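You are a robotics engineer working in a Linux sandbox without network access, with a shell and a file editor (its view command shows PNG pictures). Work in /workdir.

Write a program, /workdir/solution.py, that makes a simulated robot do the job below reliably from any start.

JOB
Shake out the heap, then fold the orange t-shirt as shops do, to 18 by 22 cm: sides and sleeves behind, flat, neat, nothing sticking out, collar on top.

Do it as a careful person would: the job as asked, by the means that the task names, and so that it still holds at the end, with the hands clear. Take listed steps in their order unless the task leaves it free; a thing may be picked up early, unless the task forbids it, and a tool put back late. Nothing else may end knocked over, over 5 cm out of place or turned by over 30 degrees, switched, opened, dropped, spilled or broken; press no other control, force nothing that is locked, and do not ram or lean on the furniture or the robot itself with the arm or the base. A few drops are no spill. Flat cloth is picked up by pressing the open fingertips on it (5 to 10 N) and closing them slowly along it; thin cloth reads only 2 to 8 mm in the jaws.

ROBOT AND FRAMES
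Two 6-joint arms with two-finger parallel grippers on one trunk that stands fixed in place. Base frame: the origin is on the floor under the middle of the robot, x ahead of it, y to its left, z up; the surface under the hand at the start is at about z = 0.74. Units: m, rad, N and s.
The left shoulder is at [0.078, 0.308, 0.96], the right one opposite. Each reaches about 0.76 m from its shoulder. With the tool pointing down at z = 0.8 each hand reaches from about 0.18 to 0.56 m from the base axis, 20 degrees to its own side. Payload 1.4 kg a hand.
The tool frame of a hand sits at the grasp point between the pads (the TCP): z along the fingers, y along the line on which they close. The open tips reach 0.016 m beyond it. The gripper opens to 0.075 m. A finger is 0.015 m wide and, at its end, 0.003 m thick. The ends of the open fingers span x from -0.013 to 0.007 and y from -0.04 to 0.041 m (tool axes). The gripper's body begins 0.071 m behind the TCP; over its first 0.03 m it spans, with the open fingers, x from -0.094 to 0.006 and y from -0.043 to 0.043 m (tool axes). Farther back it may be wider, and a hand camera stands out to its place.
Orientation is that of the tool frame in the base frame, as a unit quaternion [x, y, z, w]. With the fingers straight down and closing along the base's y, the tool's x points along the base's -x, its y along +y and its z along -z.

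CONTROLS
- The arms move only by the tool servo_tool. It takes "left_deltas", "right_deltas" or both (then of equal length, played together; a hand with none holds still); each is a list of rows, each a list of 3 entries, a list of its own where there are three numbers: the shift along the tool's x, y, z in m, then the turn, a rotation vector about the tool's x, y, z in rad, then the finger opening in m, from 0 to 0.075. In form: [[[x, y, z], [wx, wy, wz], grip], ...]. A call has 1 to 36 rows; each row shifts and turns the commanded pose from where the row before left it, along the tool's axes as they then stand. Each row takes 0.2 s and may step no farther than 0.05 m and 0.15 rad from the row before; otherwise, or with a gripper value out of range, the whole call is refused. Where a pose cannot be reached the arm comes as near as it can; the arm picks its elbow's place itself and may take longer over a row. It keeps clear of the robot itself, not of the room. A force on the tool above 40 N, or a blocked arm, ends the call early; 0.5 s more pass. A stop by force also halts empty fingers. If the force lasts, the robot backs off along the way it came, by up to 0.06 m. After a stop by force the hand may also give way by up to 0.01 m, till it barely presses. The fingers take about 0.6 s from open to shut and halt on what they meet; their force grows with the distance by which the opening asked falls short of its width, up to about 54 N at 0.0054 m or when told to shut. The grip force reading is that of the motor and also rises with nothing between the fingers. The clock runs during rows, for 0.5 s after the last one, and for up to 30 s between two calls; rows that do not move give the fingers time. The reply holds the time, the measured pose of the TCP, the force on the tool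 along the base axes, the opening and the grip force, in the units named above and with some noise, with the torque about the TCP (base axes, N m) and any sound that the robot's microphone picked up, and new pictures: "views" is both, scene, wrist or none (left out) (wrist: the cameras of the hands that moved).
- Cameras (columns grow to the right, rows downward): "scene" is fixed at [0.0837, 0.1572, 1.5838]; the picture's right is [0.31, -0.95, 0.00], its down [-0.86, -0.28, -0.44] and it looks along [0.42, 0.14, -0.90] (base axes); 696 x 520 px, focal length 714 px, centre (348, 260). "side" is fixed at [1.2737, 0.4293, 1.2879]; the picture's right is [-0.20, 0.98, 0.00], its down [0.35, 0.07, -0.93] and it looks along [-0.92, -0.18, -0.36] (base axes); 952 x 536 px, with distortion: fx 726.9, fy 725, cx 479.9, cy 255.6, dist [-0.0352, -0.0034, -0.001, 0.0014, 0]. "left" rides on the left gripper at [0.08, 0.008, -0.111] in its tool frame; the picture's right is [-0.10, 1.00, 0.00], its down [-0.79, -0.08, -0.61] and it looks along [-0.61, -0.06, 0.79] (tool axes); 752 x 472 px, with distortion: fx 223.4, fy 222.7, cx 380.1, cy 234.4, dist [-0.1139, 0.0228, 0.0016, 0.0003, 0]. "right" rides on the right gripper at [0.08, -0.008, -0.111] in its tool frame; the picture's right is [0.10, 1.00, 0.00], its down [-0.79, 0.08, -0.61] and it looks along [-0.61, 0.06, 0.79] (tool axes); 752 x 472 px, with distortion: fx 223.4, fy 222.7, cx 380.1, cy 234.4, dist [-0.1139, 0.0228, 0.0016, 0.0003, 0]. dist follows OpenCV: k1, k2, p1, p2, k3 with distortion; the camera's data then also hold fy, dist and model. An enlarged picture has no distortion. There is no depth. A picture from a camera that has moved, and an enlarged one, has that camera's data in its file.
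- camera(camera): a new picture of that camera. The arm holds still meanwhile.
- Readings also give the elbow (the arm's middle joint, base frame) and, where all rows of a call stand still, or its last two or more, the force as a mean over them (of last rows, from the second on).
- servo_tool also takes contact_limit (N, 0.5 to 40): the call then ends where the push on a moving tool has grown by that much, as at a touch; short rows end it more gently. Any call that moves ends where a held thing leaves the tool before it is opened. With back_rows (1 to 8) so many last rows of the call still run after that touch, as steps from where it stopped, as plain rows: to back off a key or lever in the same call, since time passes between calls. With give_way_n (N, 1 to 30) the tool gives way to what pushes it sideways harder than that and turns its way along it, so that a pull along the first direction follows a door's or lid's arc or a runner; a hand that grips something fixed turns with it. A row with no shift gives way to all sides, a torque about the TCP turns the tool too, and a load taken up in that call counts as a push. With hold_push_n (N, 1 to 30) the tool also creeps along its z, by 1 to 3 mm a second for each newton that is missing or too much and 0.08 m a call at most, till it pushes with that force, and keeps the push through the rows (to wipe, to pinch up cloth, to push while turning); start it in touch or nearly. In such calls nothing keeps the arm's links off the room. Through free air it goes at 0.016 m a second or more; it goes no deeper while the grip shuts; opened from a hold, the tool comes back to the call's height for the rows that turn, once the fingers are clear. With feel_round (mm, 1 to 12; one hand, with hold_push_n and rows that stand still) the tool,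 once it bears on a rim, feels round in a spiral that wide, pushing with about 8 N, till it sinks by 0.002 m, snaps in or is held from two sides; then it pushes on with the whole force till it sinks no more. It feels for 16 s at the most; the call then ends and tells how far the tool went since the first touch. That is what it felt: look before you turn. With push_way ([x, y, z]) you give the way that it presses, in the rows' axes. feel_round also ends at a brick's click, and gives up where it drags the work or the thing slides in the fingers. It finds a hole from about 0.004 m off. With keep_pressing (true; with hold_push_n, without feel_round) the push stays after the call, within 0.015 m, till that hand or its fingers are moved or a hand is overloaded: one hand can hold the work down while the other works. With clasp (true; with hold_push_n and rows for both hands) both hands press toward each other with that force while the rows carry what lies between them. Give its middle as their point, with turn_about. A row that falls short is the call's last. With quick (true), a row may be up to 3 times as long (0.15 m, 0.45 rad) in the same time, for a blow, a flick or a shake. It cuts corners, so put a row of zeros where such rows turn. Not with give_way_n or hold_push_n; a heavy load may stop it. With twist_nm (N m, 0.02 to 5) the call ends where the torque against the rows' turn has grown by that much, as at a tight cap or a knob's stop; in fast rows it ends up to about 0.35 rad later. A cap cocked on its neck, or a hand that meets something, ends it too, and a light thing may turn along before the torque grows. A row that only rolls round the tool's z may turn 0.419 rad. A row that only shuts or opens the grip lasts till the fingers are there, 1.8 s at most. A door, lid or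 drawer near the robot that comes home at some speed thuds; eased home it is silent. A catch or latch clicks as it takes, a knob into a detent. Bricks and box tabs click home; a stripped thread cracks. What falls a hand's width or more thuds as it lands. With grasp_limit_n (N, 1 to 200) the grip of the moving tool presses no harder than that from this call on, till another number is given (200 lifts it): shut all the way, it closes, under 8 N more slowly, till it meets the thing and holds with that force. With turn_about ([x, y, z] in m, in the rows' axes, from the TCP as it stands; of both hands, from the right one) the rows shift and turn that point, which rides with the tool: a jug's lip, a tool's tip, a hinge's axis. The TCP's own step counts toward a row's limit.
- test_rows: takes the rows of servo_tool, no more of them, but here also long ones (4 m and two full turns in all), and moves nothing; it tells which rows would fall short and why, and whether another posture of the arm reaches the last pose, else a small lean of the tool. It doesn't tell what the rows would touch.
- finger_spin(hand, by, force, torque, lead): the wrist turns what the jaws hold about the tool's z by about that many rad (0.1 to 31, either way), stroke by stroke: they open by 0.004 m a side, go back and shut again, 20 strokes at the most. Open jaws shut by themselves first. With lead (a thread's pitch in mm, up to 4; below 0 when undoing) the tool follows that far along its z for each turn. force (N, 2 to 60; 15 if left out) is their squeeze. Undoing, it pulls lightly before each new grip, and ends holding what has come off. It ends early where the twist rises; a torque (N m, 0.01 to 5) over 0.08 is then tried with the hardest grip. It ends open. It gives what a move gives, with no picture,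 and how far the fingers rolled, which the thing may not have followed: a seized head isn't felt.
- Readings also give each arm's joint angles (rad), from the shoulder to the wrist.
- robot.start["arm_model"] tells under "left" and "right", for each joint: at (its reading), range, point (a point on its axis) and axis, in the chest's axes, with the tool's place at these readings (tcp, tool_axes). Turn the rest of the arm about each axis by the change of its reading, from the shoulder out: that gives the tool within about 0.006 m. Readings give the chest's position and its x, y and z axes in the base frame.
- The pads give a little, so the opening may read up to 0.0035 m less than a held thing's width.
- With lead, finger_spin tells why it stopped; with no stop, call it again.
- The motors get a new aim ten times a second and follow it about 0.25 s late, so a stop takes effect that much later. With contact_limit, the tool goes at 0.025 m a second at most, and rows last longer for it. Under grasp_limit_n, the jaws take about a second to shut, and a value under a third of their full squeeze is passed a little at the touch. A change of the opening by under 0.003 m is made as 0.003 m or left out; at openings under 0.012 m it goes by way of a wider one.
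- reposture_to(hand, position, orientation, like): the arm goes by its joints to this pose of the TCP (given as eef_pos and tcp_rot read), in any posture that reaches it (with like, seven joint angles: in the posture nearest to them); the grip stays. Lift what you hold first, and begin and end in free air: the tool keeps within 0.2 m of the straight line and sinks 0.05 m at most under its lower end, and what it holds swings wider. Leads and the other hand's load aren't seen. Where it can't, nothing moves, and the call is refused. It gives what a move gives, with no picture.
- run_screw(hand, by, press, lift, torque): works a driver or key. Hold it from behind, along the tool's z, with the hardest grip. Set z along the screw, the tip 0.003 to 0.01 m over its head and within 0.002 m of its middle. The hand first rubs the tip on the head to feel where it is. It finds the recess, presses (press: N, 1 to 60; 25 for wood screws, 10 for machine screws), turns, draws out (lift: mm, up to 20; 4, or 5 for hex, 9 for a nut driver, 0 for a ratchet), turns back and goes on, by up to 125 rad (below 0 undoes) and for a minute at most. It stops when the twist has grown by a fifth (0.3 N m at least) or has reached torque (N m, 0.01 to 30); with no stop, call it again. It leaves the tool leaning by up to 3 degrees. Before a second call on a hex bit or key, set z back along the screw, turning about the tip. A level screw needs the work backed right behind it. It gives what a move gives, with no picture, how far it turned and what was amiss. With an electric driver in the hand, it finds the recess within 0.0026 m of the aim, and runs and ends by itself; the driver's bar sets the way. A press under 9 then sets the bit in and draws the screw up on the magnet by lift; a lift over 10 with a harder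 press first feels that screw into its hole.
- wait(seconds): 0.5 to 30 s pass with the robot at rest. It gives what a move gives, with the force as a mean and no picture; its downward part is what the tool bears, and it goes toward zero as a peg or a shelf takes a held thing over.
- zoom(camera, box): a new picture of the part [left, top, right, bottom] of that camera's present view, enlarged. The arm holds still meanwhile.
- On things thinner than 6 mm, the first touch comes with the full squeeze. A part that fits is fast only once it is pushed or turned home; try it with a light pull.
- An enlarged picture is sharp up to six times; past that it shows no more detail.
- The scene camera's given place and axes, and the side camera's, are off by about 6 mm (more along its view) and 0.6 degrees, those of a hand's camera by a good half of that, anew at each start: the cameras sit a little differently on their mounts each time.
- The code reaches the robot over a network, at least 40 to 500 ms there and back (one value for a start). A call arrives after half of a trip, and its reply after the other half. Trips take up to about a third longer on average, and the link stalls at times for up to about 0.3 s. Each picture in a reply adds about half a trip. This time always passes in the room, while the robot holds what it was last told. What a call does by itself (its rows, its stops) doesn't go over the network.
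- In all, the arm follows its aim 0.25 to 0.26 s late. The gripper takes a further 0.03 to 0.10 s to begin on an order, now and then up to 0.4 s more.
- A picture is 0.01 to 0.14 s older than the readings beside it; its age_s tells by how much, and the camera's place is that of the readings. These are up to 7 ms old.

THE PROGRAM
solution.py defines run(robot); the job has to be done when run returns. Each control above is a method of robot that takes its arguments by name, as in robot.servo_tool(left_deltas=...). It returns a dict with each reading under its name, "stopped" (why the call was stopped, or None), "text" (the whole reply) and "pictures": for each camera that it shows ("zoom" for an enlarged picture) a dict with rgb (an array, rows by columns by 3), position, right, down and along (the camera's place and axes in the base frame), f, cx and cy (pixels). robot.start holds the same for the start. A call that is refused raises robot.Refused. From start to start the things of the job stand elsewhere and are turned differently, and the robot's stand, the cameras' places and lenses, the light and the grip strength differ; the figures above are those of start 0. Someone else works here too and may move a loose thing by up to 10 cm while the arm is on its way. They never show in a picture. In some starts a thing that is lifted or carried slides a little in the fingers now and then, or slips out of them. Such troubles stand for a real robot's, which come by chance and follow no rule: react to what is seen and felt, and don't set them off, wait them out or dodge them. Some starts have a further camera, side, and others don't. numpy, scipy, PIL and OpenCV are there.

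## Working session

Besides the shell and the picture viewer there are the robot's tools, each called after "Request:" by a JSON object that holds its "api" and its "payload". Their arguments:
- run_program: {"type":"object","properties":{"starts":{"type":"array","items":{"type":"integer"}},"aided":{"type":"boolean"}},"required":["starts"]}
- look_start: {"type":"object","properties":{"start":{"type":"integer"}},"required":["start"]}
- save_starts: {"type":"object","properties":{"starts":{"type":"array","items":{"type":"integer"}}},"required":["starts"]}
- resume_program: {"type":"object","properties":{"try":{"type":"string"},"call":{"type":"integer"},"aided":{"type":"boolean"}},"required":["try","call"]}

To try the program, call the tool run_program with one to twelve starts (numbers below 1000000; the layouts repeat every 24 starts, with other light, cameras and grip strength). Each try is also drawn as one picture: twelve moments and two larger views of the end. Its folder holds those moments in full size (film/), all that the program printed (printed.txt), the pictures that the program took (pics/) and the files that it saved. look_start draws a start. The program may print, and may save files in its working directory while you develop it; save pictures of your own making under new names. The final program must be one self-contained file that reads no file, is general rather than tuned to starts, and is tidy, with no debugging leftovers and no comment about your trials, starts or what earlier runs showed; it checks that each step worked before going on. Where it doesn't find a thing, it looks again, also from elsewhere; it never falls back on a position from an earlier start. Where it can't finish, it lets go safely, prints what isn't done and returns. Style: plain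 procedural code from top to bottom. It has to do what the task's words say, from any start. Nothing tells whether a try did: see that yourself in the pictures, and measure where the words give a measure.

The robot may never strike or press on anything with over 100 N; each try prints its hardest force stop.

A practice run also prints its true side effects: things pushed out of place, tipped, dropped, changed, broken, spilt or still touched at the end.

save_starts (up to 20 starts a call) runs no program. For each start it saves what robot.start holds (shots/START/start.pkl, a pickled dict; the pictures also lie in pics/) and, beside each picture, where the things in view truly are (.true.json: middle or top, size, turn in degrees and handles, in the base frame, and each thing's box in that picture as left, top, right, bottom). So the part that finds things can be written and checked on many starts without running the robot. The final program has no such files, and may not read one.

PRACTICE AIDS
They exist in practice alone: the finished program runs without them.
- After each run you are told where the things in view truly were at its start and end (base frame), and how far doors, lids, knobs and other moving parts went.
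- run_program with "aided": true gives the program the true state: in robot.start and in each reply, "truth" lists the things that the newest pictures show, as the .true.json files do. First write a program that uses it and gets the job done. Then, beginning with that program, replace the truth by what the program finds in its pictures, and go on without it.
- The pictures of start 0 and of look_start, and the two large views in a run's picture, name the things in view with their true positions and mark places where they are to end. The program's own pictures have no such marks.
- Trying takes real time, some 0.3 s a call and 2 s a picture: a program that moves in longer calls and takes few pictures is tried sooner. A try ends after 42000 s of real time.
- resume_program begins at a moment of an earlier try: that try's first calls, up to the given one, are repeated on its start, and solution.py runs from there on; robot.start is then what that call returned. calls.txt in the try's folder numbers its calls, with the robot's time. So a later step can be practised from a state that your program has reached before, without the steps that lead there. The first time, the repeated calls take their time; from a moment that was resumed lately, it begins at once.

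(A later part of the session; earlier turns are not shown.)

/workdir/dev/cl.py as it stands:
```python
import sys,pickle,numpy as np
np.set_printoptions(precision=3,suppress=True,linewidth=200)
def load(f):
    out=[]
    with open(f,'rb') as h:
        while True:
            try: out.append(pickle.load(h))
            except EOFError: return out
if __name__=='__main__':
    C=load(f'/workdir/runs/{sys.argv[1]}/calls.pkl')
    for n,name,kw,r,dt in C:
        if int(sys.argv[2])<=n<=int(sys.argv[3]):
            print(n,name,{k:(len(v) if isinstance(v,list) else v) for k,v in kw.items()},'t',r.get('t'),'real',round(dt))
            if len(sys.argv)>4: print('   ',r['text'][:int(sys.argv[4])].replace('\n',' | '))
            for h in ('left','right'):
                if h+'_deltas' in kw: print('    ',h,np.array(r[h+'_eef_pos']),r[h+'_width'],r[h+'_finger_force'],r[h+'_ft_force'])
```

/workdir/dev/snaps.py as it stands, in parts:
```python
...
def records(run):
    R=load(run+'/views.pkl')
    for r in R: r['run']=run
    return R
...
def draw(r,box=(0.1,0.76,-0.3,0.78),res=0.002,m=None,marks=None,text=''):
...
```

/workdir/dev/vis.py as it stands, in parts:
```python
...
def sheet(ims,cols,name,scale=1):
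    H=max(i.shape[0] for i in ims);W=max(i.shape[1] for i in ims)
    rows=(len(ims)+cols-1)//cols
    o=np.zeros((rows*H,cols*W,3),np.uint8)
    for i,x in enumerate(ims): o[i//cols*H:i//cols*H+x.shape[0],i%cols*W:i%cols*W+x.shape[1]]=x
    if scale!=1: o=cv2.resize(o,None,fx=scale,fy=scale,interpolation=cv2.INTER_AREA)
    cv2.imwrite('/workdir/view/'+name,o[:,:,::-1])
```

```bash
cd /workdir; cat runs/029_start111/log.txt | cut -c1-260 | sed -n '18,140p'
```

```text
[20 t52.7]   pinch left [0.287 0.245] moved [-3.182 -0.064] agreed 39.0 shift [ 3.288 -0.068  1.898]
[20 t52.7]   pinch right [0.291 0.032] moved [-3.536 -0.071] agreed 10.0 shift [ 3.482 -6.636 -4.193]
[21 t56.9]   closed left bite 0.028 0.009 head -89 tilt 0.28 off 0 lag [19.061 -1.319 11.909] 13.1 w 0.0028 58.8
[21 t56.9]   closed right bite 0.028 0.009 head 91 tilt 0.28 off 0 lag [10.47   9.879 18.324] 9.6 w 0.0028 59.0
[22 t60.4]   stretch 0.21 0.2107
[23 t61.5]   stretch 0.242 0.2331
[24 t62.6]   stretch 0.274 0.2466
[26 t66.4]   settled hem open 0.13 top 1.294 [ 0.319  0.253  1.265  0.29  -0.006  1.221  0.36  -0.013  0.915  0.317  0.275  0.957  0.294  0.161  0.875]
[27 t69.7] hem [(0, 0.02), (1, 0.057)] 0.2466 open 0.48 top 0.968 [ 0.486  0.247  0.95   0.455  0.007  0.93   0.348 -0.013  0.741  0.412  0.265  0.741  0.243  0.16   0.746]
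[29 t74.8]   pinch left [0.256 0.068] moved [-1.68  -0.918] agreed 47.0 shift [-0.226 -7.075 -3.848]
[30 t78.4]   closed left bite 0.028 0.009 head -36 tilt 0.12 off 0 lag [ 1.27   0.33  14.461] 7.2 w 0.0026 59.5
[31 t80.2] place [0.31 0.15] 89.9544 0.0021
[32 t84.4]   stretch 0.3606 0.3523
[33 t85.7]   stretch 0.3926 0.3701
[35 t89.7]   settled long open 0.23 top 1.299 [0.485 0.205 0.963 0.368 0.147 1.122 0.367 0.459 1.169 0.474 0.49  0.972 0.4   0.545 1.218]
[35 t89.7] spread 0.3701
[36 t95.6] laid 0.3741 [('left', array([0.256, 0.529, 0.762]), 0.0024), ('right', array([0.231, 0.179, 0.772]), 0.0028)] open 0.7 top 0.773 [0.465 0.139 0.77  0.2   0.156 0.763 0.295 0.436 0.741 0.56  0.439 0.742 0.328 0.559 0.747]
[39 t101.5] flat look [42, 97, 0, 38, 90] area 0.1153 open 0.77 top 0.77 [0.468 0.136 0.761 0.184 0.145 0.744 0.292 0.431 0.741 0.56  0.439 0.741 0.331 0.557 0.742]
[39 t101.5]   print [np.int64(0), np.int64(0), np.int64(0), np.int64(0), np.int64(0)]
[39 t101.5] fit 0.0048 [0.318 0.122] 87 face_up False true -1.0
[39 t101.5]   profile [0.007 0.433] [-0.133 -0.122 -0.111 -0.098 -0.095 -0.094 -0.093  0.159  0.158  0.157  0.154  0.199  0.236  0.159]
[40 t105.1]   pinch left [0.433 0.528] moved [-0.908 -1.437] agreed 70.0 shift [-0.579  3.058  0.743]
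[40 t105.1]   pinch right [0.413 0.129] moved [-0.134 -2.64 ] agreed 29.0 shift [ 5.466 -8.184 -7.498]
[41 t109.4]   closed left bite 0.028 0.009 head -32 tilt 0.04 off 3 lag [ 0.079  0.727 17.565] 7.2 w 0.0022 59.6
[41 t109.4]   closed right bite 0.028 0.009 head -3 tilt 0.52 off 0 lag [11.575 15.467 25.868] 5.0 w 0.0022 58.8
[41 t109.4]   T holds [array([0.08 , 0.385]), array([0.095, 0.036])] edge 0.1582
[41 t109.4] place [0.31 0.15] 89.9544 0.0021
[42 t113.0]   stretch 0.3568 0.3534
[43 t114.2]   stretch 0.3888 0.3755
[45 t118.4]   settled turn open 0.17 top 1.185 [0.435 0.188 1.169 0.396 0.138 0.909 0.384 0.451 0.83  0.456 0.484 1.069 0.374 0.545 1.079]
[45 t118.4] spread 0.3755
[46 t123.7] laid 0.3795 [('left', array([0.231, 0.538, 0.763]), 0.002), ('right', array([0.239, 0.179, 0.773]), 0.0022)] open 0.68 top 0.772 [0.262 0.174 0.768 0.439 0.151 0.742 0.516 0.482 0.747 0.356 0.487 0.764 0.27  0.566 0.746]
[47 t123.7] SHORT right hand out of reach, approached as far as the arm can: row 1 (row 1: the arm can't take that pose from this posture; short by 0.0 m and 0.07 rad)
[47 t130.0] SETBACK (first) a hand fell short of its aim
[53 t143.8] flat look [40, 87, 0, 43, 98] area 0.1043 open 0.69 top 0.775 [0.28  0.158 0.762 0.438 0.152 0.742 0.515 0.483 0.747 0.355 0.487 0.762 0.267 0.563 0.747]
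[53 t143.8]   print [np.int64(0), np.int64(195), np.int64(192), np.int64(90), np.int64(103)]
[53 t143.8] fit 0.0045 [0.295 0.138] 91 face_up True true 1.0
[53 t143.8]   profile [0.003 0.423] [-0.079 -0.082 -0.08  -0.081 -0.081 -0.078 -0.078  0.156  0.156  0.154  0.155  0.191  0.229  0.186]
[54 t147.4]   pinch left [0.383 0.544] moved [-0.946 -1.717] agreed 71.0 shift [1.475 1.767 0.77 ]
[54 t147.4]   pinch right [0.39  0.148] moved [ 0.002 -0.165] agreed 32.0 shift [  2.003 -15.555  -7.579]
[55 t151.5]   closed left bite 0.028 0.009 head -29 tilt 0.04 off 3 lag [-0.052  3.381 16.569] 8.6 w 0.002 57.7
[55 t151.5]   closed right bite 0.028 0.009 head 1 tilt 0.52 off 0 lag [ 5.015  5.155 25.851] 6.8 w 0.0018 58.8
[55 t151.5]   T holds [array([0.077, 0.379]), array([0.095, 0.037])] edge 0.1554
[55 t151.5] place [0.33 0.16] 89.9544 0.0031
[56 t155.1]   stretch 0.3573 0.3672
[57 t156.4]   stretch 0.3893 0.3934
[58 t157.5]   stretch 0.4213 0.41
[60 t161.5]   settled turn open 0.2 top 1.176 [0.453 0.191 0.911 0.41  0.15  1.097 0.428 0.495 1.059 0.381 0.467 0.821 0.39  0.569 1.061]
[60 t161.5] spread 0.41
[61 t166.8] laid 0.414 [('left', array([0.25 , 0.579, 0.762]), 0.002), ('right', array([0.248, 0.184, 0.769]), 0.0016)] open 0.75 top 0.771 [0.483 0.22  0.742 0.314 0.19  0.745 0.359 0.521 0.767 0.553 0.497 0.742 0.318 0.608 0.743]
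[64 t172.9] flat look [45, 86, 0, 49, 82] area 0.1136 open 0.76 top 0.77 [0.481 0.22  0.742 0.315 0.192 0.746 0.363 0.518 0.758 0.553 0.497 0.742 0.319 0.607 0.742]
[64 t172.9]   print [np.int64(0), np.int64(0), np.int64(0), np.int64(0), np.int64(0)]
[64 t172.9] fit 0.0099 [0.414 0.185] 116 face_up False true -1.0
[64 t172.9]   profile [0.003 0.436] [-0.075 -0.148 -0.119 -0.09  -0.063 -0.034 -0.006  0.151  0.156  0.161  0.264  0.246  0.215  0.163]
[64 t172.9] SETBACK the hands can't reach the cloth
[70 t189.4] setback look [48, 85, 0, 49, 84] area 0.1137 open 0.76 top 0.77 [0.481 0.22  0.742 0.315 0.192 0.746 0.363 0.518 0.758 0.553 0.497 0.742 0.319 0.607 0.742]
[71 t192.6]   pinch left [0.37  0.612] moved [ 2. -2.] agreed 26.0 shift [ 1.045  2.099 -0.008]
[72 t196.4]   closed left bite 0.028 0.009 head -7 tilt 0.04 off 0 lag [ 0.399  3.704 18.518] 6.0 w 0.002 57.9
[75 t205.1]   settled tail1 open 0.11 top 1.362 [0.313 0.08  0.936 0.283 0.137 0.888 0.324 0.135 1.04  0.399 0.104 1.202 0.32  0.138 1.304]
[77 t211.1] tail2 look [0, 45] area 0.053 open 0.34 top 0.857 [0.341 0.114 0.747 0.29  0.087 0.742 0.251 0.345 0.747 0.397 0.352 0.756 0.326 0.5   0.826]
[78 t213.8]   pinch right [0.321 0.075] moved [-1.6  0.4] agreed 70.0 shift [  3.635 -15.071  -1.11 ]
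[79 t217.7]   closed right bite 0.028 0.009 head 14 tilt 0.04 off 0 lag [-5.335 -4.952 18.834] 8.6 w 0.002 59.1
[80 t221.2]   stretch 0.4004 0.4107
[81 t222.3]   stretch 0.4324 0.4403
[82 t223.6]   stretch 0.4644 0.4701
[83 t224.7]   stretch 0.4964 0.4944
[84 t225.8]   stretch 0.5284 0.5175
[86 t229.6]   settled pair open 0.22 top 1.196 [ 0.276  0.03   0.962  0.328 -0.119  1.142  0.337  0.148  1.01   0.373  0.205  1.11   0.34   0.361  1.167]
[87 t232.7] pair [(4, 0.037), (1, 0.041)] 0.5175 open 0.31 top 0.87 [ 0.312  0.025  0.745  0.454 -0.119  0.826  0.4    0.147  0.741  0.494  0.205  0.771  0.461  0.359  0.838]
[87 t232.7]   -> right
[89 t237.7]   pinch right [0.295 0.051] moved [0. 8.] agreed 34.0 shift [  1.561 -14.55   -1.457]
[90 t241.3]   closed right bite 0.028 0.009 head 94 tilt 0.04 off 0 lag [  2.729 -13.457  17.556] 8.9 w 0.0022 57.0
[91 t244.5]   stretch 0.3736 0.384
[92 t245.7]   stretch 0.4056 0.4134
[93 t246.9]   stretch 0.4376 0.4415
[94 t248.1]   stretch 0.4696 0.4621
[95 t249.2]   stretch 0.5016 0.4792
[97 t253.0]   settled pair open 0.13 top 1.191 [ 0.325 -0.121  1.153  0.322 -0.035  0.918  0.306  0.295  0.89   0.362  0.21   1.065  0.335  0.36   1.148]
[98 t256.2] pair [(4, 0.045), (0, 0.024)] 0.4792 open 0.52 top 0.867 [ 0.45  -0.12   0.841  0.292 -0.038  0.746  0.267  0.295  0.745  0.492  0.208  0.741  0.463  0.357  0.823]
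[98 t256.2]   -> left
[100 t261.0]   pinch left [0.264 0.288] moved [ 4.8 -3.2] agreed 30.0 shift [ 2.734 -2.122  2.585]
[101 t264.7]   closed left bite 0.028 0.009 head -105 tilt 0.04 off 0 lag [20.736  1.091 10.158] 13.9 w 0.0022 58.0
[102 t267.8]   stretch 0.42 0.4278
[103 t268.9]   stretch 0.452 0.4596
[104 t270.3]   stretch 0.484 0.4897
[105 t271.4]   stretch 0.516 0.5176
[106 t272.6]   stretch 0.548 0.54
[108 t276.3]   settled pair open 0.17 top 1.189 [ 0.324 -0.15   1.148  0.304  0.083  1.006  0.326  0.405  1.177  0.361  0.017  0.881  0.349  0.259  0.979]
[109 t279.5] pair [(2, 0.018), (0, 0.024)] 0.54 open 0.34 top 0.87 [ 0.45  -0.154  0.842  0.371  0.08   0.75   0.453  0.399  0.853  0.323  0.016  0.741  0.387  0.258  0.742]
[109 t279.5]   -> right
[111 t284.4]   pinch right [0.312 0.009] moved [14.  18.4] agreed 36.0 shift [  1.357 -15.019  -0.911]
[112 t288.2]   closed right bite 0.028 0.009 head 127 tilt 0.04 off 0 lag [ 6.17  -4.564 19.26 ] 9.8 w 0.0036 59.6
[113 t291.4]   stretch 0.3884 0.3981
[114 t292.5]   stretch 0.4204 0.4275
[115 t293.7]   stretch 0.4524 0.459
[116 t294.8]   stretch 0.4844 0.4835
[117 t295.9]   stretch 0.5164 0.5041
[119 t299.8]   settled pair open 0.15 top 1.186 [ 0.328 -0.042  0.866  0.352  0.268  0.874  0.329  0.386  1.176  0.324 -0.118  1.172  0.309  0.131  1.104]
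[120 t302.9] pair [(2, 0.018), (3, 0.015)] 0.5041 open 0.5 top 0.867 [ 0.254 -0.046  0.742  0.275  0.274  0.742  0.452  0.38   0.852  0.457 -0.115  0.855  0.44   0.127  0.776]
[122 t308.2]   pinch left [0.277 0.253] moved [-17.277   1.285] agreed 32.0 shift [2.952 0.491 1.942]
[122 t308.2]   pinch right [0.261 0.028] moved [13.359 -0.993] agreed 11.0 shift [  2.051 -16.739  -4.367]
[123 t312.1]   closed left bite 0.028 0.009 head -94 tilt 0.28 off 0 lag [18.211  0.246 11.236] 22.7 w 0.0024 59.1
[123 t312.1]   closed right bite 0.028 0.009 head 86 tilt 0.28 off 0 lag [ 6.778 -3.747 17.394] 12.3 w 0.0024 59.1
[124 t315.7]   stretch 0.2232 0.2327
[125 t316.8]   stretch 0.2552 0.2565
[126 t318.0]   stretch 0.2872 0.2726
[128 t321.8]   settled hem open 0.13 top 1.287 [ 0.305 -0.046  1.233  0.321  0.264  1.27   0.327  0.278  0.926  0.339 -0.022  0.913  0.331  0.139  0.869]
[129 t325.3] hem [(1, 0.014), (0, 0.051)] 0.2726 open 0.53 top 0.964 [ 0.46  -0.045  0.943  0.492  0.262  0.952  0.373  0.301  0.748  0.315 -0.032  0.746  0.242  0.151  0.742]
[131 t330.6]   pinch left [0.236 0.063] moved [-1.486 -0.812] agreed 35.0 shift [-1.647 -7.172 -6.484]
[132 t334.3]   closed left bite 0.028 0.009 head -36 tilt 0.28 off 0 lag [-1.284  5.084 15.391] 9.8 w 0.0034 55.6
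[133 t336.1] place [0.31 0.15] 89.9544 0.0021
[134 t340.5]   stretch 0.3606 0.3629
[135 t341.7]   stretch 0.3926 0.3811
[137 t345.4]   settled long open 0.21 top 1.299 [0.358 0.137 1.125 0.46  0.218 0.958 0.428 0.544 0.969 0.358 0.449 1.199 0.386 0.549 1.216]
[137 t345.4] spread 0.3811
[138 t351.0] laid 0.3851 [('left', array([0.255, 0.539, 0.761]), 0.0032), ('right', array([0.227, 0.171, 0.768]), 0.0022)] open 0.71 top 0.78 [0.214 0.147 0.773 0.473 0.169 0.749 0.566 0.496 0.746 0.244 0.469 0.745 0.315 0.567 0.742]
[141 t357.0] flat look [48, 92, 0, 48, 87] area 0.1148 open 0.77 top 0.783 [0.167 0.19  0.744 0.473 0.172 0.749 0.566 0.496 0.745 0.243 0.47  0.745 0.32  0.571 0.742]
[141 t357.0]   print [np.int64(0), np.int64(551), np.int64(528), np.int64(351), np.int64(470)]
[141 t357.0] fit 0.0048 [0.321 0.167] 87 face_up True true 1.0
[141 t357.0]   profile [-0.002  0.415] [-0.146 -0.131 -0.121 -0.108 -0.091 -0.094 -0.088  0.153  0.156  0.157  0.156  0.185  0.224  0.194]
[142 t360.6]   pinch left [0.434 0.57 ] moved [-1.244 -1.968] agreed 61.0 shift [0.597 1.773 0.519]
[142 t360.6]   pinch right [0.416 0.173] moved [-0.066 -1.296] agreed 15.0 shift [  1.239 -16.052  -8.337]
[143 t364.8]   closed left bite 0.028 0.009 head -32 tilt 0.04 off 3 lag [ 0.609  2.864 18.267] 5.8 w 0.0022 59.2
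```

```bash
cd /workdir; cat > dev/tl.py <<'E'
import re,glob,sys,numpy as np
np.set_printoptions(precision=3,suppress=True,linewidth=200)
def arr(s): return np.array([float(x) for x in re.findall(r'-?\d+\.?\d*',s)])
for d in sorted(glob.glob('/workdir/runs/%s_start*'%sys.argv[1])):
    L=open(d+'/log.txt').read().split('\n')
    print(d.split('/')[-1], L[0][7:90])
    for i,l in enumerate(L):
        if 'settled turn' in l or 'settled long' in l:
            try:
                H=arr(l[l.rindex('['):]).reshape(5,3)
                place=[x for x in L[:i] if '] place' in x][-1]; o=arr(place[place.index('place'):])
                laid=[x for x in L[i:] if '] laid' in x][0]; A=arr(laid[laid.rindex('['):]).reshape(5,3)
                w=float(L[i+1].split()[-1])
                fit=[x for x in L[i:] if '] fit' in x][0]
                k=np.argmin(H[:2,2]); s=2+np.argmin(H[2:4,2])
                th=[x for x in L[:i] if 'T holds' in x]
                print('  ',l.split(']')[0],l.split('settled')[1].split()[0],'o',o[:3],'w',w,'hang hem',H[k]-[0.4,o[1],1.17],'slv',H[s]-[0.4,o[1],1.17],'laid hem',A[k,:2]-o[:2],'slv',A[s,:2]-o[:2],fit.split('fit')[1][:28])
            except Exception as e: print('  err',e)
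E
python dev/tl.py 029
```

```text
029_start100 {'slope': 0, 'taut': -0.004, 'wipe': 1, 'short': 0.085}
   [38 t75.8 long o [ 0.31   0.17  89.954] w 0.3881 hang hem [ 0.095  0.015 -0.179] slv [-0.009  0.283 -0.332] laid hem [0.132 0.104] slv [0.256 0.314]  0.0108 [0.313 0.173] 85 fac
   [136 t275.8 long o [ 0.31   0.17  89.954] w 0.4199 hang hem [ 0.065 -0.022 -0.223] slv [ 0.009  0.296 -0.303] laid hem [0.136 0.078] slv [0.216 0.335]  0.0083 [0.29  0.119] 92 fac
   [146 t304.1 turn o [ 0.31   0.17  89.954] w 0.3761 hang hem [-0.023 -0.037 -0.245] slv [-0.027  0.265 -0.356] laid hem [ 0.104 -0.006] slv [0.219 0.301]  0.008 [0.277 0.158] 85 face
   [156 t332.0 turn o [ 0.33   0.24  89.954] w 0.3732 hang hem [-0.023 -0.027 -0.266] slv [-0.033  0.294 -0.369] laid hem [ 0.16  -0.016] slv [0.241 0.309]  0.0029 [0.342 0.228] 89 fac
029_start101 {'slope': 0.12, 'taut': -0.004, 'wipe': 0, 'short': 0.085}
   [37 t83.1 long o [ 0.31   0.13  89.954] w 0.4381 hang hem [ 0.095  0.068 -0.185] slv [ 0.101  0.342 -0.157] laid hem [0.122 0.03 ] slv [0.221 0.352]  0.0029 [0.302 0.148] 91 fac
   [47 t108.8 turn o [ 0.31   0.13  89.954] w 0.3988 hang hem [-0.021 -0.018 -0.235] slv [-0.044  0.295 -0.35 ] laid hem [ 0.118 -0.006] slv [0.219 0.325]  0.0046 [0.284 0.125] 89 fac
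   [57 t134.6 turn o [ 0.33   0.23  89.954] w 0.3974 hang hem [-0.005 -0.019 -0.254] slv [-0.037  0.299 -0.367] laid hem [0.143 0.001] slv [0.235 0.326]  0.0037 [0.336 0.224] 91 fac
029_start102 {'slope': 0, 'taut': 0.004, 'wipe': 1, 'short': 0.085}
   [35 t78.6 long o [ 0.31   0.15  89.954] w 0.4181 hang hem [ 0.055 -0.022 -0.211] slv [ 0.044  0.299 -0.301] laid hem [0.111 0.017] slv [0.223 0.343]  0.0042 [0.303 0.148] 91 fac
   [45 t102.6 turn o [ 0.31   0.15  89.954] w 0.3991 hang hem [-0.045 -0.011 -0.244] slv [-0.055  0.308 -0.352] laid hem [0.132 0.012] slv [0.219 0.34 ]  0.0042 [0.293 0.152] 89 fac
   [55 t132.0 turn o [ 0.33   0.16  89.954] w 0.3898 hang hem [-0.019 -0.017 -0.25 ] slv [-0.073  0.301 -0.36 ] laid hem [0.144 0.011] slv [0.233 0.328]  0.0046 [0.325 0.164] 89 fac
029_start103 {'slope': 0.12, 'taut': 0.004, 'wipe': 0, 'short': 0.085}
   [80 t173.2 long o [ 0.31  0.13 96.83] w 0.4008 hang hem [ 0.071  0.061 -0.18 ] slv [ 0.042  0.386 -0.168] laid hem [0.053 0.059] slv [0.217 0.363]  0.0089 [0.267 0.165] 84 fac
   [91 t206.0 turn o [ 0.33  0.25 96.83] w 0.406 hang hem [-0.061 -0.048 -0.19 ] slv [-0.036  0.252 -0.34 ] laid hem [ 0.073 -0.016] slv [0.201 0.296]  0.0032 [0.259 0.242] 84 fac
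   [102 t237.7 turn o [ 0.31  0.13 96.83] w 0.4237 hang hem [-0.009  0.05  -0.238] slv [-0.055  0.316 -0.337] laid hem [0.13  0.102] slv [0.169 0.35 ]  0.0133 [0.393 0.187] 120 fa
029_start104 {'slope': 0, 'taut': -0.004, 'wipe': 0, 'short': 0.085}
   [39 t80.0 long o [ 0.31   0.13  89.954] w 0.4165 hang hem [ 0.056 -0.001 -0.151] slv [ 0.     0.319 -0.283] laid hem [0.115 0.054] slv [0.184 0.355]  0.0082 [0.299 0.153] 94 fac
   [49 t103.4 turn o [ 0.33   0.13  89.954] w 0.3951 hang hem [-0.058 -0.02  -0.244] slv [-0.053  0.298 -0.347] laid hem [ 0.135 -0.007] slv [0.218 0.32 ]  0.0044 [0.326 0.115] 91 fac
029_start105 {'slope': 0.12, 'taut': -0.004, 'wipe': 1, 'short': 0.085}
   [38 t83.0 long o [ 0.31   0.13  89.954] w 0.4128 hang hem [ 0.035  0.068 -0.192] slv [ 0.011  0.392 -0.172] laid hem [0.14  0.044] slv [0.225 0.363]  0.0053 [0.303 0.156] 89 fac
   [49 t112.3 turn o [ 0.33   0.13  89.954] w 0.4131 hang hem [-0.053 -0.022 -0.229] slv [-0.06   0.292 -0.348] laid hem [0.127 0.007] slv [0.218 0.319]  0.0033 [0.323 0.13 ] 87 fac
029_start106 {'slope': 0, 'taut': 0.004, 'wipe': 0, 'short': 0.085}
   [37 t80.8 long o [ 0.31   0.13  89.954] w 0.4188 hang hem [ 0.041 -0.022 -0.223] slv [ 0.002  0.282 -0.326] laid hem [0.131 0.005] slv [0.25  0.327]  0.0032 [0.312 0.139] 87 fac
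   [47 t105.3 turn o [ 0.31   0.13  89.954] w 0.3909 hang hem [-0.04  -0.015 -0.255] slv [-0.029  0.31  -0.358] laid hem [ 0.124 -0.008] slv [0.223 0.324]  0.0037 [0.282 0.127] 87 fac
   [57 t130.5 turn o [ 0.33   0.2   89.954] w 0.3931 hang hem [-0.011 -0.019 -0.261] slv [-0.068  0.309 -0.358] laid hem [0.15  0.002] slv [0.238 0.335]  0.0029 [0.334 0.202] 91 fac
029_start107 {'slope': 0.12, 'taut': 0.004, 'wipe': 1, 'short': 0.085}
   [35 t75.3 long o [ 0.31   0.17  89.954] w 0.4012 hang hem [ 0.038  0.057 -0.223] slv [-0.016  0.346 -0.213] laid hem [0.139 0.003] slv [0.25  0.318]  0.0032 [0.314 0.162] 87 fac
   [45 t103.3 turn o [ 0.31   0.17  89.954] w 0.3839 hang hem [-0.059 -0.004 -0.248] slv [-0.04   0.306 -0.35 ] laid hem [0.151 0.014] slv [0.226 0.341]  0.0041 [0.299 0.17 ] 91 fac
   [56 t132.0 turn o [ 0.33   0.18  89.954] w 0.398 hang hem [-0.022 -0.018 -0.249] slv [-0.054  0.299 -0.335] laid hem [0.147 0.014] slv [0.231 0.345]  0.0031 [0.331 0.189] 92 fac
029_start108 {'slope': 0, 'taut': -0.004, 'wipe': 1, 'short': 0.085}
   [37 t74.0 long o [ 0.31   0.14  89.954] w 0.4194 hang hem [ 0.03  -0.021 -0.216] slv [-0.007  0.3   -0.305] laid hem [0.142 0.018] slv [0.227 0.354]  0.0034 [0.317 0.144] 92 fac
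   [47 t102.0 turn o [ 0.31   0.14  89.954] w 0.3853 hang hem [-0.041 -0.005 -0.249] slv [-0.03   0.316 -0.342] laid hem [0.14  0.011] slv [0.212 0.356]  0.0043 [0.315 0.134] 94 fac
   [58 t130.9 turn o [ 0.33   0.14  89.954] w 0.4038 hang hem [-0.031 -0.007 -0.251] slv [-0.072  0.3   -0.344] laid hem [0.143 0.024] slv [0.228 0.34 ]  0.0057 [0.347 0.137] 94 fac
029_start109 {'slope': 0.12, 'taut': -0.004, 'wipe': 0, 'short': 0.085}
   [35 t76.7 long o [ 0.31   0.13  89.954] w 0.3745 hang hem [ 0.077  0.072 -0.221] slv [-0.002  0.306 -0.214] laid hem [ 0.15  -0.031] slv [0.271 0.284]  0.0032 [0.311 0.101] 84 fac
   [45 t105.2 turn o [ 0.31   0.13  89.954] w 0.371 hang hem [-0.022 -0.01  -0.265] slv [-0.039  0.313 -0.352] laid hem [ 0.148 -0.003] slv [0.22  0.339]  0.0036 [0.305 0.117] 92 fac
   [55 t128.6 turn o [ 0.33   0.13  89.954] w 0.3754 hang hem [-0.019 -0.009 -0.277] slv [-0.063  0.307 -0.35 ] laid hem [ 0.158 -0.005] slv [0.243 0.33 ]  0.0036 [0.348 0.115] 92 fac
   [70 t166.7 turn o [ 0.31   0.13  89.954] w 0.373 hang hem [-0.001 -0.019 -0.258] slv [-0.053  0.303 -0.344] laid hem [ 0.144 -0.004] slv [0.221 0.324]  0.0041 [0.311 0.113] 92 fac
  err list index out of range
029_start110 {'slope': 0, 'taut': 0.004, 'wipe': 1, 'short': 0.085}
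029_start111 {'slope': 0.12, 'taut': 0.004, 'wipe': 0, 'short': 0.085}
   [35 t89.7 long o [ 0.31   0.15  89.954] w 0.3701 hang hem [ 0.085  0.055 -0.207] slv [ 0.074  0.34  -0.198] laid hem [ 0.155 -0.011] slv [0.25  0.289]  0.0048 [0.318 0.122] 87 fac
   [45 t118.4 turn o [ 0.31   0.15  89.954] w 0.3755 hang hem [-0.004 -0.012 -0.261] slv [-0.016  0.301 -0.34 ] laid hem [0.129 0.001] slv [0.206 0.332]  0.0045 [0.295 0.138] 91 fac
   [60 t161.5 turn o [ 0.33   0.16  89.954] w 0.41 hang hem [ 0.053  0.031 -0.259] slv [-0.019  0.307 -0.349] laid hem [0.153 0.06 ] slv [0.223 0.337]  0.0099 [0.414 0.185] 116 fa
   [137 t345.4 long o [ 0.31   0.15  89.954] w 0.3811 hang hem [ 0.06   0.068 -0.212] slv [ 0.028  0.394 -0.201] laid hem [0.163 0.019] slv [0.256 0.346]  0.0048 [0.321 0.167] 87 fac
   [148 t374.4 turn o [ 0.33   0.16  89.954] w 0.4067 hang hem [-0.029 -0.013 -0.268] slv [-0.031  0.299 -0.341] laid hem [0.126 0.013] slv [0.215 0.333]  0.0046 [0.309 0.174] 87 fac
```

```bash
cd /workdir/dev; cat snaps.py; cat vis.py | head -60
```

```text
"""usage: snaps.py out cols scale runglob tagregex [box x0 x1 y0 y1]"""
import sys,glob,re,pickle,cv2,numpy as np,core
from cl import load
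from vis import sheet
def records(run):
    R=load(run+'/views.pkl')
    for r in R: r['run']=run
    return R
def views(r): return [dict(v,rgb=cv2.imdecode(v['rgb'],1)) for v in r['views']]
def mask(r): return None if r['mask'] is None else np.unpackbits(r['mask'])[:400*660].reshape(400,660)>0
def draw(r,box=(0.1,0.76,-0.3,0.78),res=0.002,m=None,marks=None,text=''):
    X,Y=np.meshgrid(np.arange(box[1],box[0],-res),np.arange(box[3],box[2],-res),indexing='ij'); P=np.dstack([X,Y,X*0+0.744]); num=0; den=1e-9
    for v in views(r):
        im=cv2.remap(v['rgb'],core.project(v,P).astype(np.float32),None,cv2.INTER_LINEAR)
        t,l=core.tints_of(cv2.GaussianBlur(im,(0,0),0.7)); t=t-v['table_tint']; good=((abs(t[...,0])<0.15)&(abs(t[...,1])<0.3)|(t[...,1]>0.55))&(l>3.3)
        h=v['position'][2]-0.74; px=(np.sum((P[...,:2]-v['position'][:2])**2,-1)+h*h)/h/v['f']
        w=(good+0.002*(im.sum(2)>0))*(0.002/px)**4*(0.5 if v['camera']=='scene' else 1); num=num+im*w[...,None]; den=den+w[...,None]
    im=np.ascontiguousarray((num/den).astype(np.uint8)); pix=lambda p:np.round(np.stack([box[3]-p[...,1],box[1]-p[...,0]],-1)/res).astype(np.int32)
    m=mask(r) if m is None else m
    if m is not None:
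        for c in cv2.findContours(m.astype(np.uint8),cv2.RETR_LIST,cv2.CHAIN_APPROX_NONE)[0]: cv2.polylines(im,[pix(core.GRID[c[:,0,1],c[:,0,0]])],True,(255,255,255),1)
    for k,p in enumerate(r['marks'] if marks is None else marks): cv2.circle(im,tuple(map(int,pix(np.array(p[:2])))),3,[(0,0,255),(255,0,255),(0,255,255),(255,255,0),(0,0,0),(255,255,255)][k%6],-1)
    o=f" o{r['truth']['lies_open']} z{r['truth']['top_z']}" if r['truth'] else ''
    cv2.putText(im,f"{r['run'].split('start')[1]} {r['n']} {r['tag']}{o} {text}",(3,16),0,0.55,(255,255,0),2); return im
if __name__=='__main__':
    box=tuple(map(float,sys.argv[6:10])) or (0.1,0.76,-0.3,0.78); ims=[]
    for run in sorted(glob.glob(sys.argv[4] if sys.argv[4][0]=='/' else '/workdir/runs/'+sys.argv[4])):
        ims+=[draw(r,box,0.002/float(sys.argv[3])) for r in records(run) if re.search(sys.argv[5],r['tag'])]
    sheet(ims,int(sys.argv[2]),sys.argv[1],1)
import numpy as np, cv2, json, pickle
def load(path):
    d=json.load(open(path+'.json')); d['rgb']=cv2.imread(path+'.png')[:,:,::-1].copy()
    for k in ('position','right','down','along'): d[k]=np.array(d[k])
    return d
def project(pic,P):
    d=np.asarray(P,float)-pic['position']
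    z=d@pic['along']; zz=np.where(z>1e-3,z,1e-3); x=d@pic['right']/zz; y=d@pic['down']/zz
    r2=x*x+y*y; ok=(z>1e-3)&(r2<6)
    if 'dist' in pic and pic['dist'] is not None:
        k1,k2,p1,p2,k3=pic['dist']; s=1+k1*r2+k2*r2*r2+k3*r2**3
        x,y=x*s+2*p1*x*y+p2*(r2+2*x*x), y*s+p1*(r2+2*y*y)+2*p2*x*y
    uv=np.stack([pic['cx']+pic['f']*x,pic['cy']+pic.get('fy',pic['f'])*y],-1)
    uv[~ok]=-1e4
    return uv
X1,X0,Y1,Y0=0.9,0.0,0.8,-0.4
def top(pic,res=0.002,z=0.741):
    xs=np.arange(X1,X0,-res); ys=np.arange(Y1,Y0,-res)
    X,Y=np.meshgrid(xs,ys,indexing='ij')
    uv=project(pic,np.stack([X,Y,np.full_like(X,z)],-1)).astype(np.float32)-0.5
    return cv2.remap(pic['rgb'],uv[...,0],uv[...,1],cv2.INTER_LINEAR)
def px(p,res=0.002): return (int(round((Y1-p[1])/res)),int(round((X1-p[0])/res)))
def grid(im,res=0.002):
    im=im.copy()
    for x in np.arange(X0,X1,0.1):
        for y in np.arange(Y0,Y1,0.1): cv2.circle(im,px((x,y),res),1,(255,255,0),-1)
        cv2.putText(im,f'{x:.1f}',(0,px((x,0),res)[1]),0,0.4,(255,255,0),1)
    for y in np.arange(Y0,Y1,0.1): cv2.putText(im,f'{y:.1f}',(px((0,y),res)[0]-10,10),0,0.4,(255,255,0),1)
    return im
def sheet(ims,cols,name,scale=1):
    H=max(i.shape[0] for i in ims);W=max(i.shape[1] for i in ims)
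    rows=(len(ims)+cols-1)//cols
    o=np.zeros((rows*H,cols*W,3),np.uint8)
    for i,x in enumerate(ims): o[i//cols*H:i//cols*H+x.shape[0],i%cols*W:i%cols*W+x.shape[1]]=x
    if scale!=1: o=cv2.resize(o,None,fx=scale,fy=scale,interpolation=cv2.INTER_AREA)
    cv2.imwrite('/workdir/view/'+name,o[:,:,::-1])
```

```bash
cd /workdir/dev; cat > tmp1.py <<'E'
from snaps import *
ims=[]
for run,ns in (('029_start111',(64,)),('029_start103',(84,95,106)),('029_start100',(42,140))):
    for r in records('/workdir/runs/'+run):
        if r['n'] in ns and 'look' in r['tag']: ims.append(draw(r,(0.13,0.68,0.02,0.76),0.0013))
sheet(ims,3,'a.png',1)
E
python tmp1.py; grep -h -E "STOPPED|SETBACK" ../runs/029_start10[03]/log.txt
```

```text
[42 t89.7] SETBACK (first) the hands can't reach the cloth
[48 t103.0] SETBACK the hands can't reach the cloth
[176 t377.7] SETBACK (first) a hand fell short of its aim
[31 t72.0] SETBACK a hand fell short of its aim
[106 t248.3] SETBACK (first) the hands can't reach the cloth
[106 t248.3] SETBACK the hands can't reach the cloth
```

View /workdir/view/a.png

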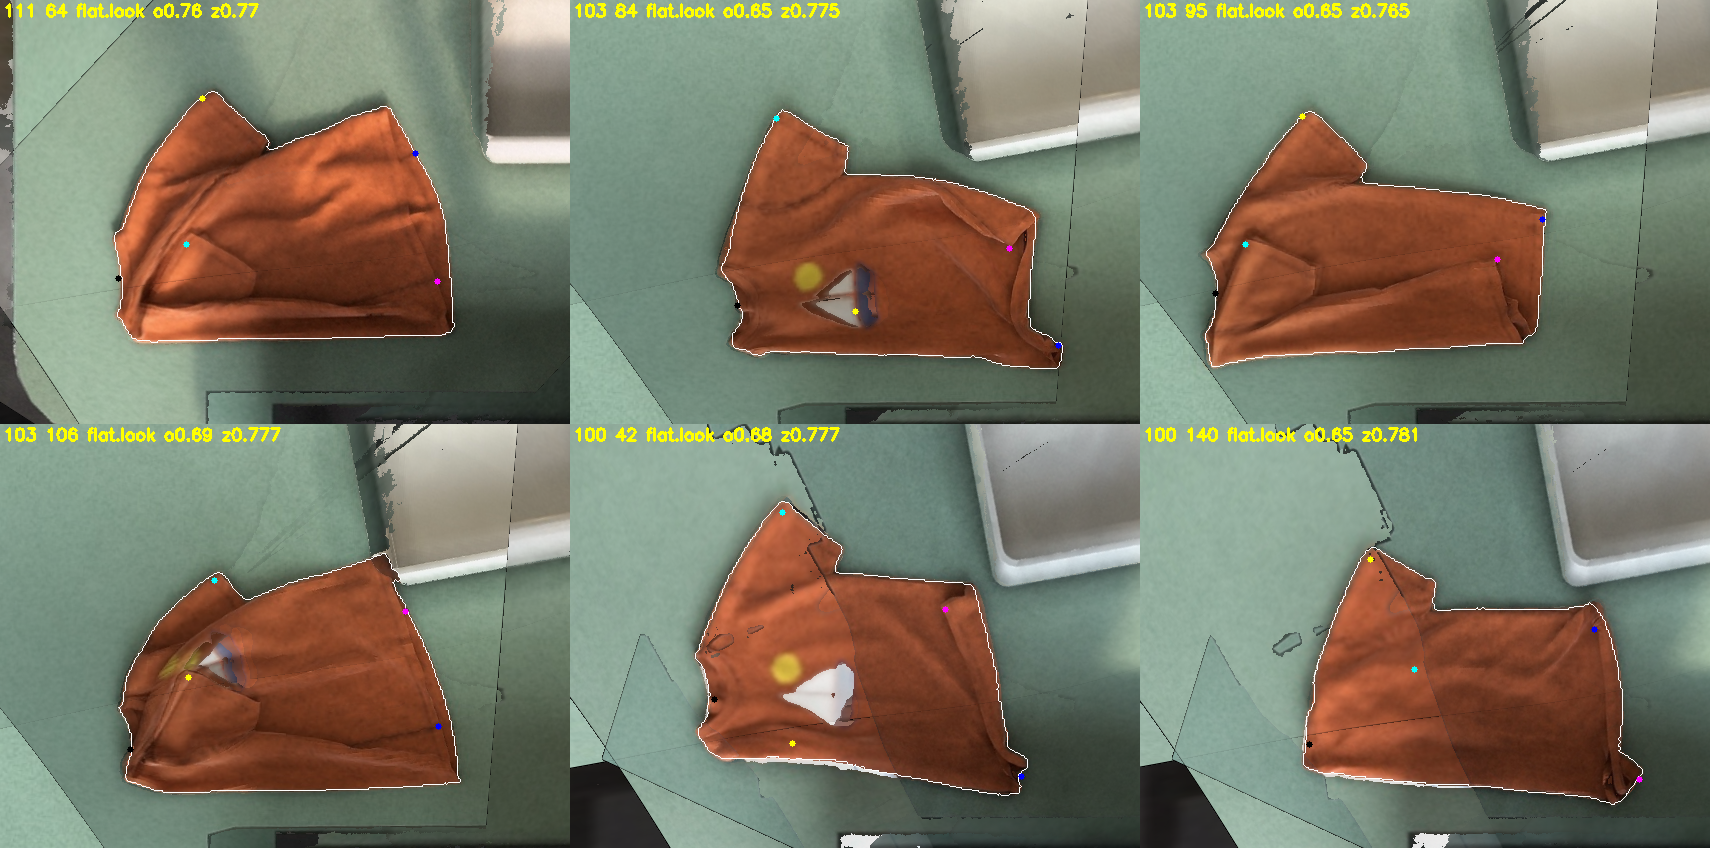

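```bash
cd /workdir; cat > dev/tw.py <<'E'
import re,glob,sys,numpy as np
np.set_printoptions(precision=3,suppress=True,linewidth=200)
def arr(s): return np.array([float(x) for x in re.findall(r'-?\d+\.?\d*',s)])
for d in sorted(sum((glob.glob('/workdir/runs/%s_start*'%a) for a in sys.argv[1:]),[])):
    L=open(d+'/log.txt').read().split('\n')
    for i,l in enumerate(L):
        if 'T holds' in l:
            try:
                c=[x for x in L[:i] if 'closed right' in x][-1]; pn=[x for x in L[:i] if 'pinch right' in x][-1]
                laid=[x for x in L[i:] if '] laid' in x][0]
                fit=[x for x in L[i:] if '] fit' in x][0]
                st=[x.split()[-1] for x in L[i:i+8] if 'stretch' in x]
                print(d.split('start')[-1],l.split(']')[0].split()[0],c[c.index('head'):].replace('  ',' '),'| laid w',re.findall(r', (0\.00\d+)\)',laid),st,fit.split('fit')[1][:7],fit.split('fit')[1].split(']')[1][:4], pn[pn.index('agreed'):])
            except Exception as e: pass
E
python dev/tw.py 029 023 | cut -c1-220
```

```text
100 [142 head 2 tilt 0.44 off 0 lag [ 4.8  15.373 21.451] 4.7 w 0.0029 55.8 | laid w ['0.0022', '0.0025'] ['0.3542', '0.3761']  0.008   85  agreed 56.0 shift [ 1.469  2.592 -8.255]
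100 [152 head 3 tilt 0.6 off 7 lag [ 9.694 16.825 25.112] 4.5 w 0.0025 54.9 | laid w ['0.0025', '0.0022'] ['0.3458', '0.3732']  0.0029  89  agreed 40.0 shift [ 3.189  2.969 -8.482]
101 [43 head 1 tilt 0.6 off 0 lag [10.855 16.667 26.643] 4.5 w 0.0025 53.6 | laid w ['0.0022', '0.0025'] ['0.3753', '0.3988']  0.0046  89  agreed 37.0 shift [ 0.94   0.176 -2.233]
101 [53 head -1 tilt 0.36 off 0 lag [ 4.752 14.284 23.133] 5.4 w 0.0031 54.3 | laid w ['0.002', '0.0028'] ['0.3751', '0.3974']  0.0037  91  agreed 58.0 shift [-1.214  0.014 -2.443]
102 [41 head 1 tilt 0.6 off 0 lag [ 6.756 13.137 24.325] 4.3 w 0.0022 52.7 | laid w ['0.0022', '0.0022'] ['0.376', '0.3991']  0.0042  89  agreed 29.0 shift [-2.142  1.052 -6.87 ]
102 [51 head -1 tilt 0.6 off 0 lag [ 8.497 14.625 24.746] 5.1 w 0.0028 59.6 | laid w ['0.0028', '0.0025'] ['0.3691', '0.3898']  0.0046  89  agreed 28.0 shift [-2.169  0.807 -6.435]
103 [86 head -6 tilt 0.6 off 0 lag [ 6.427 16.121 23.223] 4.5 w 0.0023 56.6 | laid w ['0.0018', '0.0021'] ['0.3562', '0.3856', '0.406']  0.0032  84  agreed 47.0 shift [-3.128  4.61  -8.055]
103 [97 head 44 tilt 0.6 off 50 lag [ 4.33 15.132 25.043] 3.8 w 0.0021 55.4 | laid w ['0.0021', '0.0018'] ['0.3836', '0.4076', '0.4237']  0.0133  120 agreed 18.0 shift [ -1.371   0.892 -10.263]
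104 [45 head 11 tilt 0.6 off 7 lag [ 7.73 18.013 27.138] 4.4 w 0.0029 53.9 | laid w ['0.0023', '0.0029'] ['0.3743', '0.3951']  0.0044  91  agreed 42.0 shift [-5.762  7.281 -1.47 ]
105 [44 head 6 tilt 0.6 off 7 lag [ 8.217 14.559 29.18 ] 4.9 w 0.0022 50.4 | laid w ['0.0019', '0.0019'] ['0.3705', '0.3973', '0.4131']  0.0033  87  agreed 45.0 shift [-1.402  6.81   5.353]
106 [43 head -3 tilt 0.52 off 0 lag [ 9.268 16.337 26.14 ] 4.0 w 0.0024 59.8 | laid w ['0.0024', '0.0024'] ['0.3683', '0.3909']  0.0037  87  agreed 39.0 shift [ 2.53   0.492 -8.129]
106 [53 head -3 tilt 0.36 off 0 lag [ 7.467 13.185 23.168] 4.6 w 0.0032 60.2 | laid w ['0.0024', '0.0028'] ['0.3674', '0.3931']  0.0029  91  agreed 63.0 shift [ 2.512 -0.195 -7.932]
107 [41 head 4 tilt 0.6 off 7 lag [10.96 14.967 26.757] 4.2 w 0.0024 59.9 | laid w ['0.0027', '0.0024'] ['0.3597', '0.3839']  0.0041  91  agreed 24.0 shift [-5.917 -1.982 -2.95 ]
107 [51 head 8 tilt 0.6 off 7 lag [ 8.44 17.735 26.774] 4.9 w 0.0022 52.5 | laid w ['0.0022', '0.0022'] ['0.3584', '0.3816', '0.398']  0.0031  92  agreed 30.0 shift [-6.374 -2.073 -3.749]
108 [43 head 2 tilt 0.6 off 0 lag [ 9.629 15.165 26.753] 4.2 w 0.0026 53.2 | laid w ['0.0023', '0.0023'] ['0.3629', '0.3853']  0.0043  94  agreed 29.0 shift [ 0.019 -3.838 -3.993]
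108 [53 head 4 tilt 0.52 off 0 lag [10.139 14.165 25.092] 5.2 w 0.0031 45.4 | laid w ['0.0021', '0.0031'] ['0.3646', '0.3889', '0.4038']  0.0057  94  agreed 33.0 shift [-0.191 -3.972 -4.673]
109 [41 head -6 tilt 0.36 off 0 lag [ 9.542 15.536 26.985] 4.5 w 0.0027 52.8 | laid w ['0.0027', '0.0025'] ['0.3465', '0.371']  0.0036  92  agreed 77.0 shift [  5.231 -14.481  -6.427]
109 [51 head 2 tilt 0.36 off 0 lag [ 7.408 15.475 27.224] 5.4 w 0.0029 57.8 | laid w ['0.0023', '0.0029'] ['0.3519', '0.3754']  0.0036  92  agreed 79.0 shift [  7.012 -15.445  -7.677]
109 [66 head 2 tilt 0.52 off 0 lag [10.947 12.761 28.821] 4.4 w 0.0029 56.1 | laid w ['0.0029', '0.0027'] ['0.3517', '0.373']  0.0041  92  agreed 55.0 shift [  5.801 -15.543 -10.096]
111 [41 head -3 tilt 0.52 off 0 lag [11.575 15.467 25.868] 5.0 w 0.0022 58.8 | laid w ['0.002', '0.0022'] ['0.3534', '0.3755']  0.0045  91  agreed 29.0 shift [ 5.466 -8.184 -7.498]
111 [55 head 1 tilt 0.52 off 0 lag [ 5.015 5.155 25.851] 6.8 w 0.0018 58.8 | laid w ['0.002', '0.0016'] ['0.3672', '0.3934', '0.41']  0.0099  116 agreed 32.0 shift [  2.003 -15.555  -7.579]
111 [143 head 11 tilt 0.6 off 14 lag [ 6.023 6.148 28.609] 7.1 w 0.0018 55.3 | laid w ['0.002', '0.0016'] ['0.3705', '0.392', '0.4067']  0.0046  87  agreed 15.0 shift [  1.239 -16.052  -8.337]
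```

```bash
cd /workdir/dev; cat cl.py; python cl.py 029_start111 177 182 60; python cl.py 029_start108 86 91 60; grep -h SHORT ../runs/0[12]*/log.txt | sed -E 's/^\[[^]]*\] //; s/[0-9]+\.[0-9]+/X/g' | sort | uniq -c | sort -rn | head -30 | cut -c1-250
```

```text
import sys,pickle,numpy as np
np.set_printoptions(precision=3,suppress=True,linewidth=200)
def load(f):
    out=[]
    with open(f,'rb') as h:
        while True:
            try: out.append(pickle.load(h))
            except EOFError: return out
if __name__=='__main__':
    C=load(f'/workdir/runs/{sys.argv[1]}/calls.pkl')
    for n,name,kw,r,dt in C:
        if int(sys.argv[2])<=n<=int(sys.argv[3]):
            print(n,name,{k:(len(v) if isinstance(v,list) else v) for k,v in kw.items()},'t',r.get('t'),'real',round(dt))
            if len(sys.argv)>4: print('   ',r['text'][:int(sys.argv[4])].replace('\n',' | '))
            for h in ('left','right'):
                if h+'_deltas' in kw: print('    ',h,np.array(r[h+'_eef_pos']),r[h+'_width'],r[h+'_finger_force'],r[h+'_ft_force'])
177 servo_tool {'views': 'wrist', 'quick': True, 'left_deltas': 6, 'right_deltas': 6} t 458.7 real 28
    t: 458.7 | left_eef_pos: [0.3286, 0.238, 0.9938] | left_tcp_rot:
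     left [0.329 0.238 0.994] 0.0 33.0 [-2.4, -0.7, -2.0]
     right [ 0.323 -0.047  0.99 ] 0.0 24.4 [2.8, 1.7, 1.1]
178 servo_tool {'views': 'wrist', 'left_deltas': 17, 'right_deltas': 17} t 463.7 real 21
    t: 463.7 | left_eef_pos: [0.309, 0.0748, 0.8073] | left_tcp_rot:
     left [0.309 0.075 0.807] 0.0 33.5 [-0.6, 1.2, 0.3]
     right [0.306 0.001 0.803] 0.0696 0.1 [0.0, 0.1, 1.1]
179 servo_tool {'views': 'none', 'left_deltas': 5, 'right_deltas': 5} t 466.2 real 46
    t: 466.2 | left_eef_pos: [0.3177, 0.0548, 0.7573] | left_tcp_rot
     left [0.318 0.055 0.757] 0.0 33.1 [-1.3, 1.2, 5.7]
     right [0.312 0.006 0.773] 0.0696 0.5 [-0.2, -1.1, 6.4]
180 servo_tool {'views': 'none', 'left_deltas': 10, 'right_deltas': 10} t 469.2 real 91
    t: 469.2 | left_eef_pos: [0.3206, 0.0549, 0.7526] | left_tcp_rot
     left [0.321 0.055 0.753] 0.0 32.7 [-0.2, 0.4, 3.6]
     right [ 0.317 -0.176  0.773] 0.0696 0.0 [-0.3, 3.5, 0.6]
181 servo_tool {'views': 'none', 'left_deltas': 2, 'right_deltas': 2} t 470.5 real 41
    t: 470.5 | left_eef_pos: [0.3142, 0.0598, 0.802] | left_tcp_rot:
     left [0.314 0.06  0.802] 0.0 33.4 [1.1, -0.8, -1.4]
     right [ 0.308 -0.185  0.825] 0.0696 0.0 [-0.9, 0.8, -1.9]
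182 servo_tool {'views': 'wrist', 'quick': True, 'left_deltas': 7, 'right_deltas': 7} t 473.5 real 36
    t: 473.5 | left_eef_pos: [0.3287, 0.238, 0.9928] | left_tcp_rot:
     left [0.329 0.238 0.993] 0.0 33.1 [-0.3, -0.2, -1.1]
     right [ 0.322 -0.047  0.992] 0.0 0.0 [3.0, 3.1, 1.4]
86 servo_tool {'views': 'wrist', 'quick': True, 'left_deltas': 6, 'right_deltas': 6} t 199.4 real 13
    t: 199.4 | left_eef_pos: [0.3295, 0.2403, 0.9957] | left_tcp_rot
     left [0.33  0.24  0.996] 0.0 39.3 [1.0, -0.2, 0.1]
     right [ 0.332 -0.032  0.998] 0.0 40.9 [1.6, 2.2, 0.5]
87 servo_tool {'views': 'wrist', 'left_deltas': 17, 'right_deltas': 17} t 203.7 real 10
    t: 203.7 | left_eef_pos: [0.3102, 0.0669, 0.8131] | left_tcp_rot
     left [0.31  0.067 0.813] 0.0 38.6 [-0.5, 0.2, 0.5]
     right [0.312 0.008 0.812] 0.0694 0.0 [-1.3, -0.3, 1.1]
88 servo_tool {'views': 'none', 'left_deltas': 4, 'right_deltas': 4} t 205.3 real 27
    t: 205.3 | left_eef_pos: [0.3131, 0.0543, 0.756] | left_tcp_rot:
     left [0.313 0.054 0.756] 0.0 39.0 [-0.5, 1.2, 2.2]
     right [0.308 0.011 0.774] 0.0694 0.1 [-0.5, -0.3, 1.3]
89 servo_tool {'views': 'none', 'left_deltas': 10, 'right_deltas': 10} t 207.9 real 71
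    t: 207.9 | left_eef_pos: [0.3131, 0.0539, 0.7563] | left_tcp_rot
     left [0.313 0.054 0.756] 0.0 39.3 [0.0, 0.6, 3.6]
     right [ 0.311 -0.181  0.772] 0.0694 0.1 [1.0, 1.0, -0.4]
90 servo_tool {'views': 'none', 'left_deltas': 2, 'right_deltas': 2} t 208.9 real 20
    t: 208.9 | left_eef_pos: [0.3101, 0.0554, 0.8074] | left_tcp_rot
     left [0.31  0.055 0.807] 0.0 39.0 [1.6, 0.4, -1.4]
     right [ 0.308 -0.182  0.83 ] 0.0694 0.0 [0.1, -0.6, -1.6]
91 servo_tool {'views': 'wrist', 'quick': True, 'left_deltas': 9, 'right_deltas': 9} t 211.5 real 9
    t: 211.5 | left_eef_pos: [0.3296, 0.2395, 0.9966] | left_tcp_rot
     left [0.33  0.239 0.997] 0.0 39.3 [0.2, 0.3, -0.2]
     right [ 0.329 -0.031  0.999] 0.0049 0.0 [-4.3, -5.3, -3.0]
     57 SHORT 
      4 SHORT right hand out of reach, approached as far as the arm can: row 1 (row 1: the arm would meet the robot's body; short by X m and X rad)
      4 SHORT right hand out of reach, approached as far as the arm can: row 1 (row 1: the arm can't take that pose from this posture; short by X m and X rad)
      2 SHORT right hand out of reach, approached as far as the arm can: row 5 (row 5: the arm would meet the other arm; short by X m and X rad)
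      2 SHORT right hand out of reach, approached as far as the arm can: row 3 (row 3: the arm would meet the other arm; short by X m and X rad)
      1 SHORT right hand out of reach, approached as far as the arm can: row 8 (row 8: the arm would meet the other arm; short by X m and X rad)
      1 SHORT right hand out of reach, approached as far as the arm can: row 6 (row 6: joint 4 at its end (1 is at the shoulder); short by X m and X rad)
      1 SHORT right hand out of reach, approached as far as the arm can: row 2 (row 2: the arm would meet the robot's body; short by X m and X rad)
      1 SHORT right hand out of reach, approached as far as the arm can: row 1 (row 1: the arm would meet the other arm; short by X m and X rad)
```

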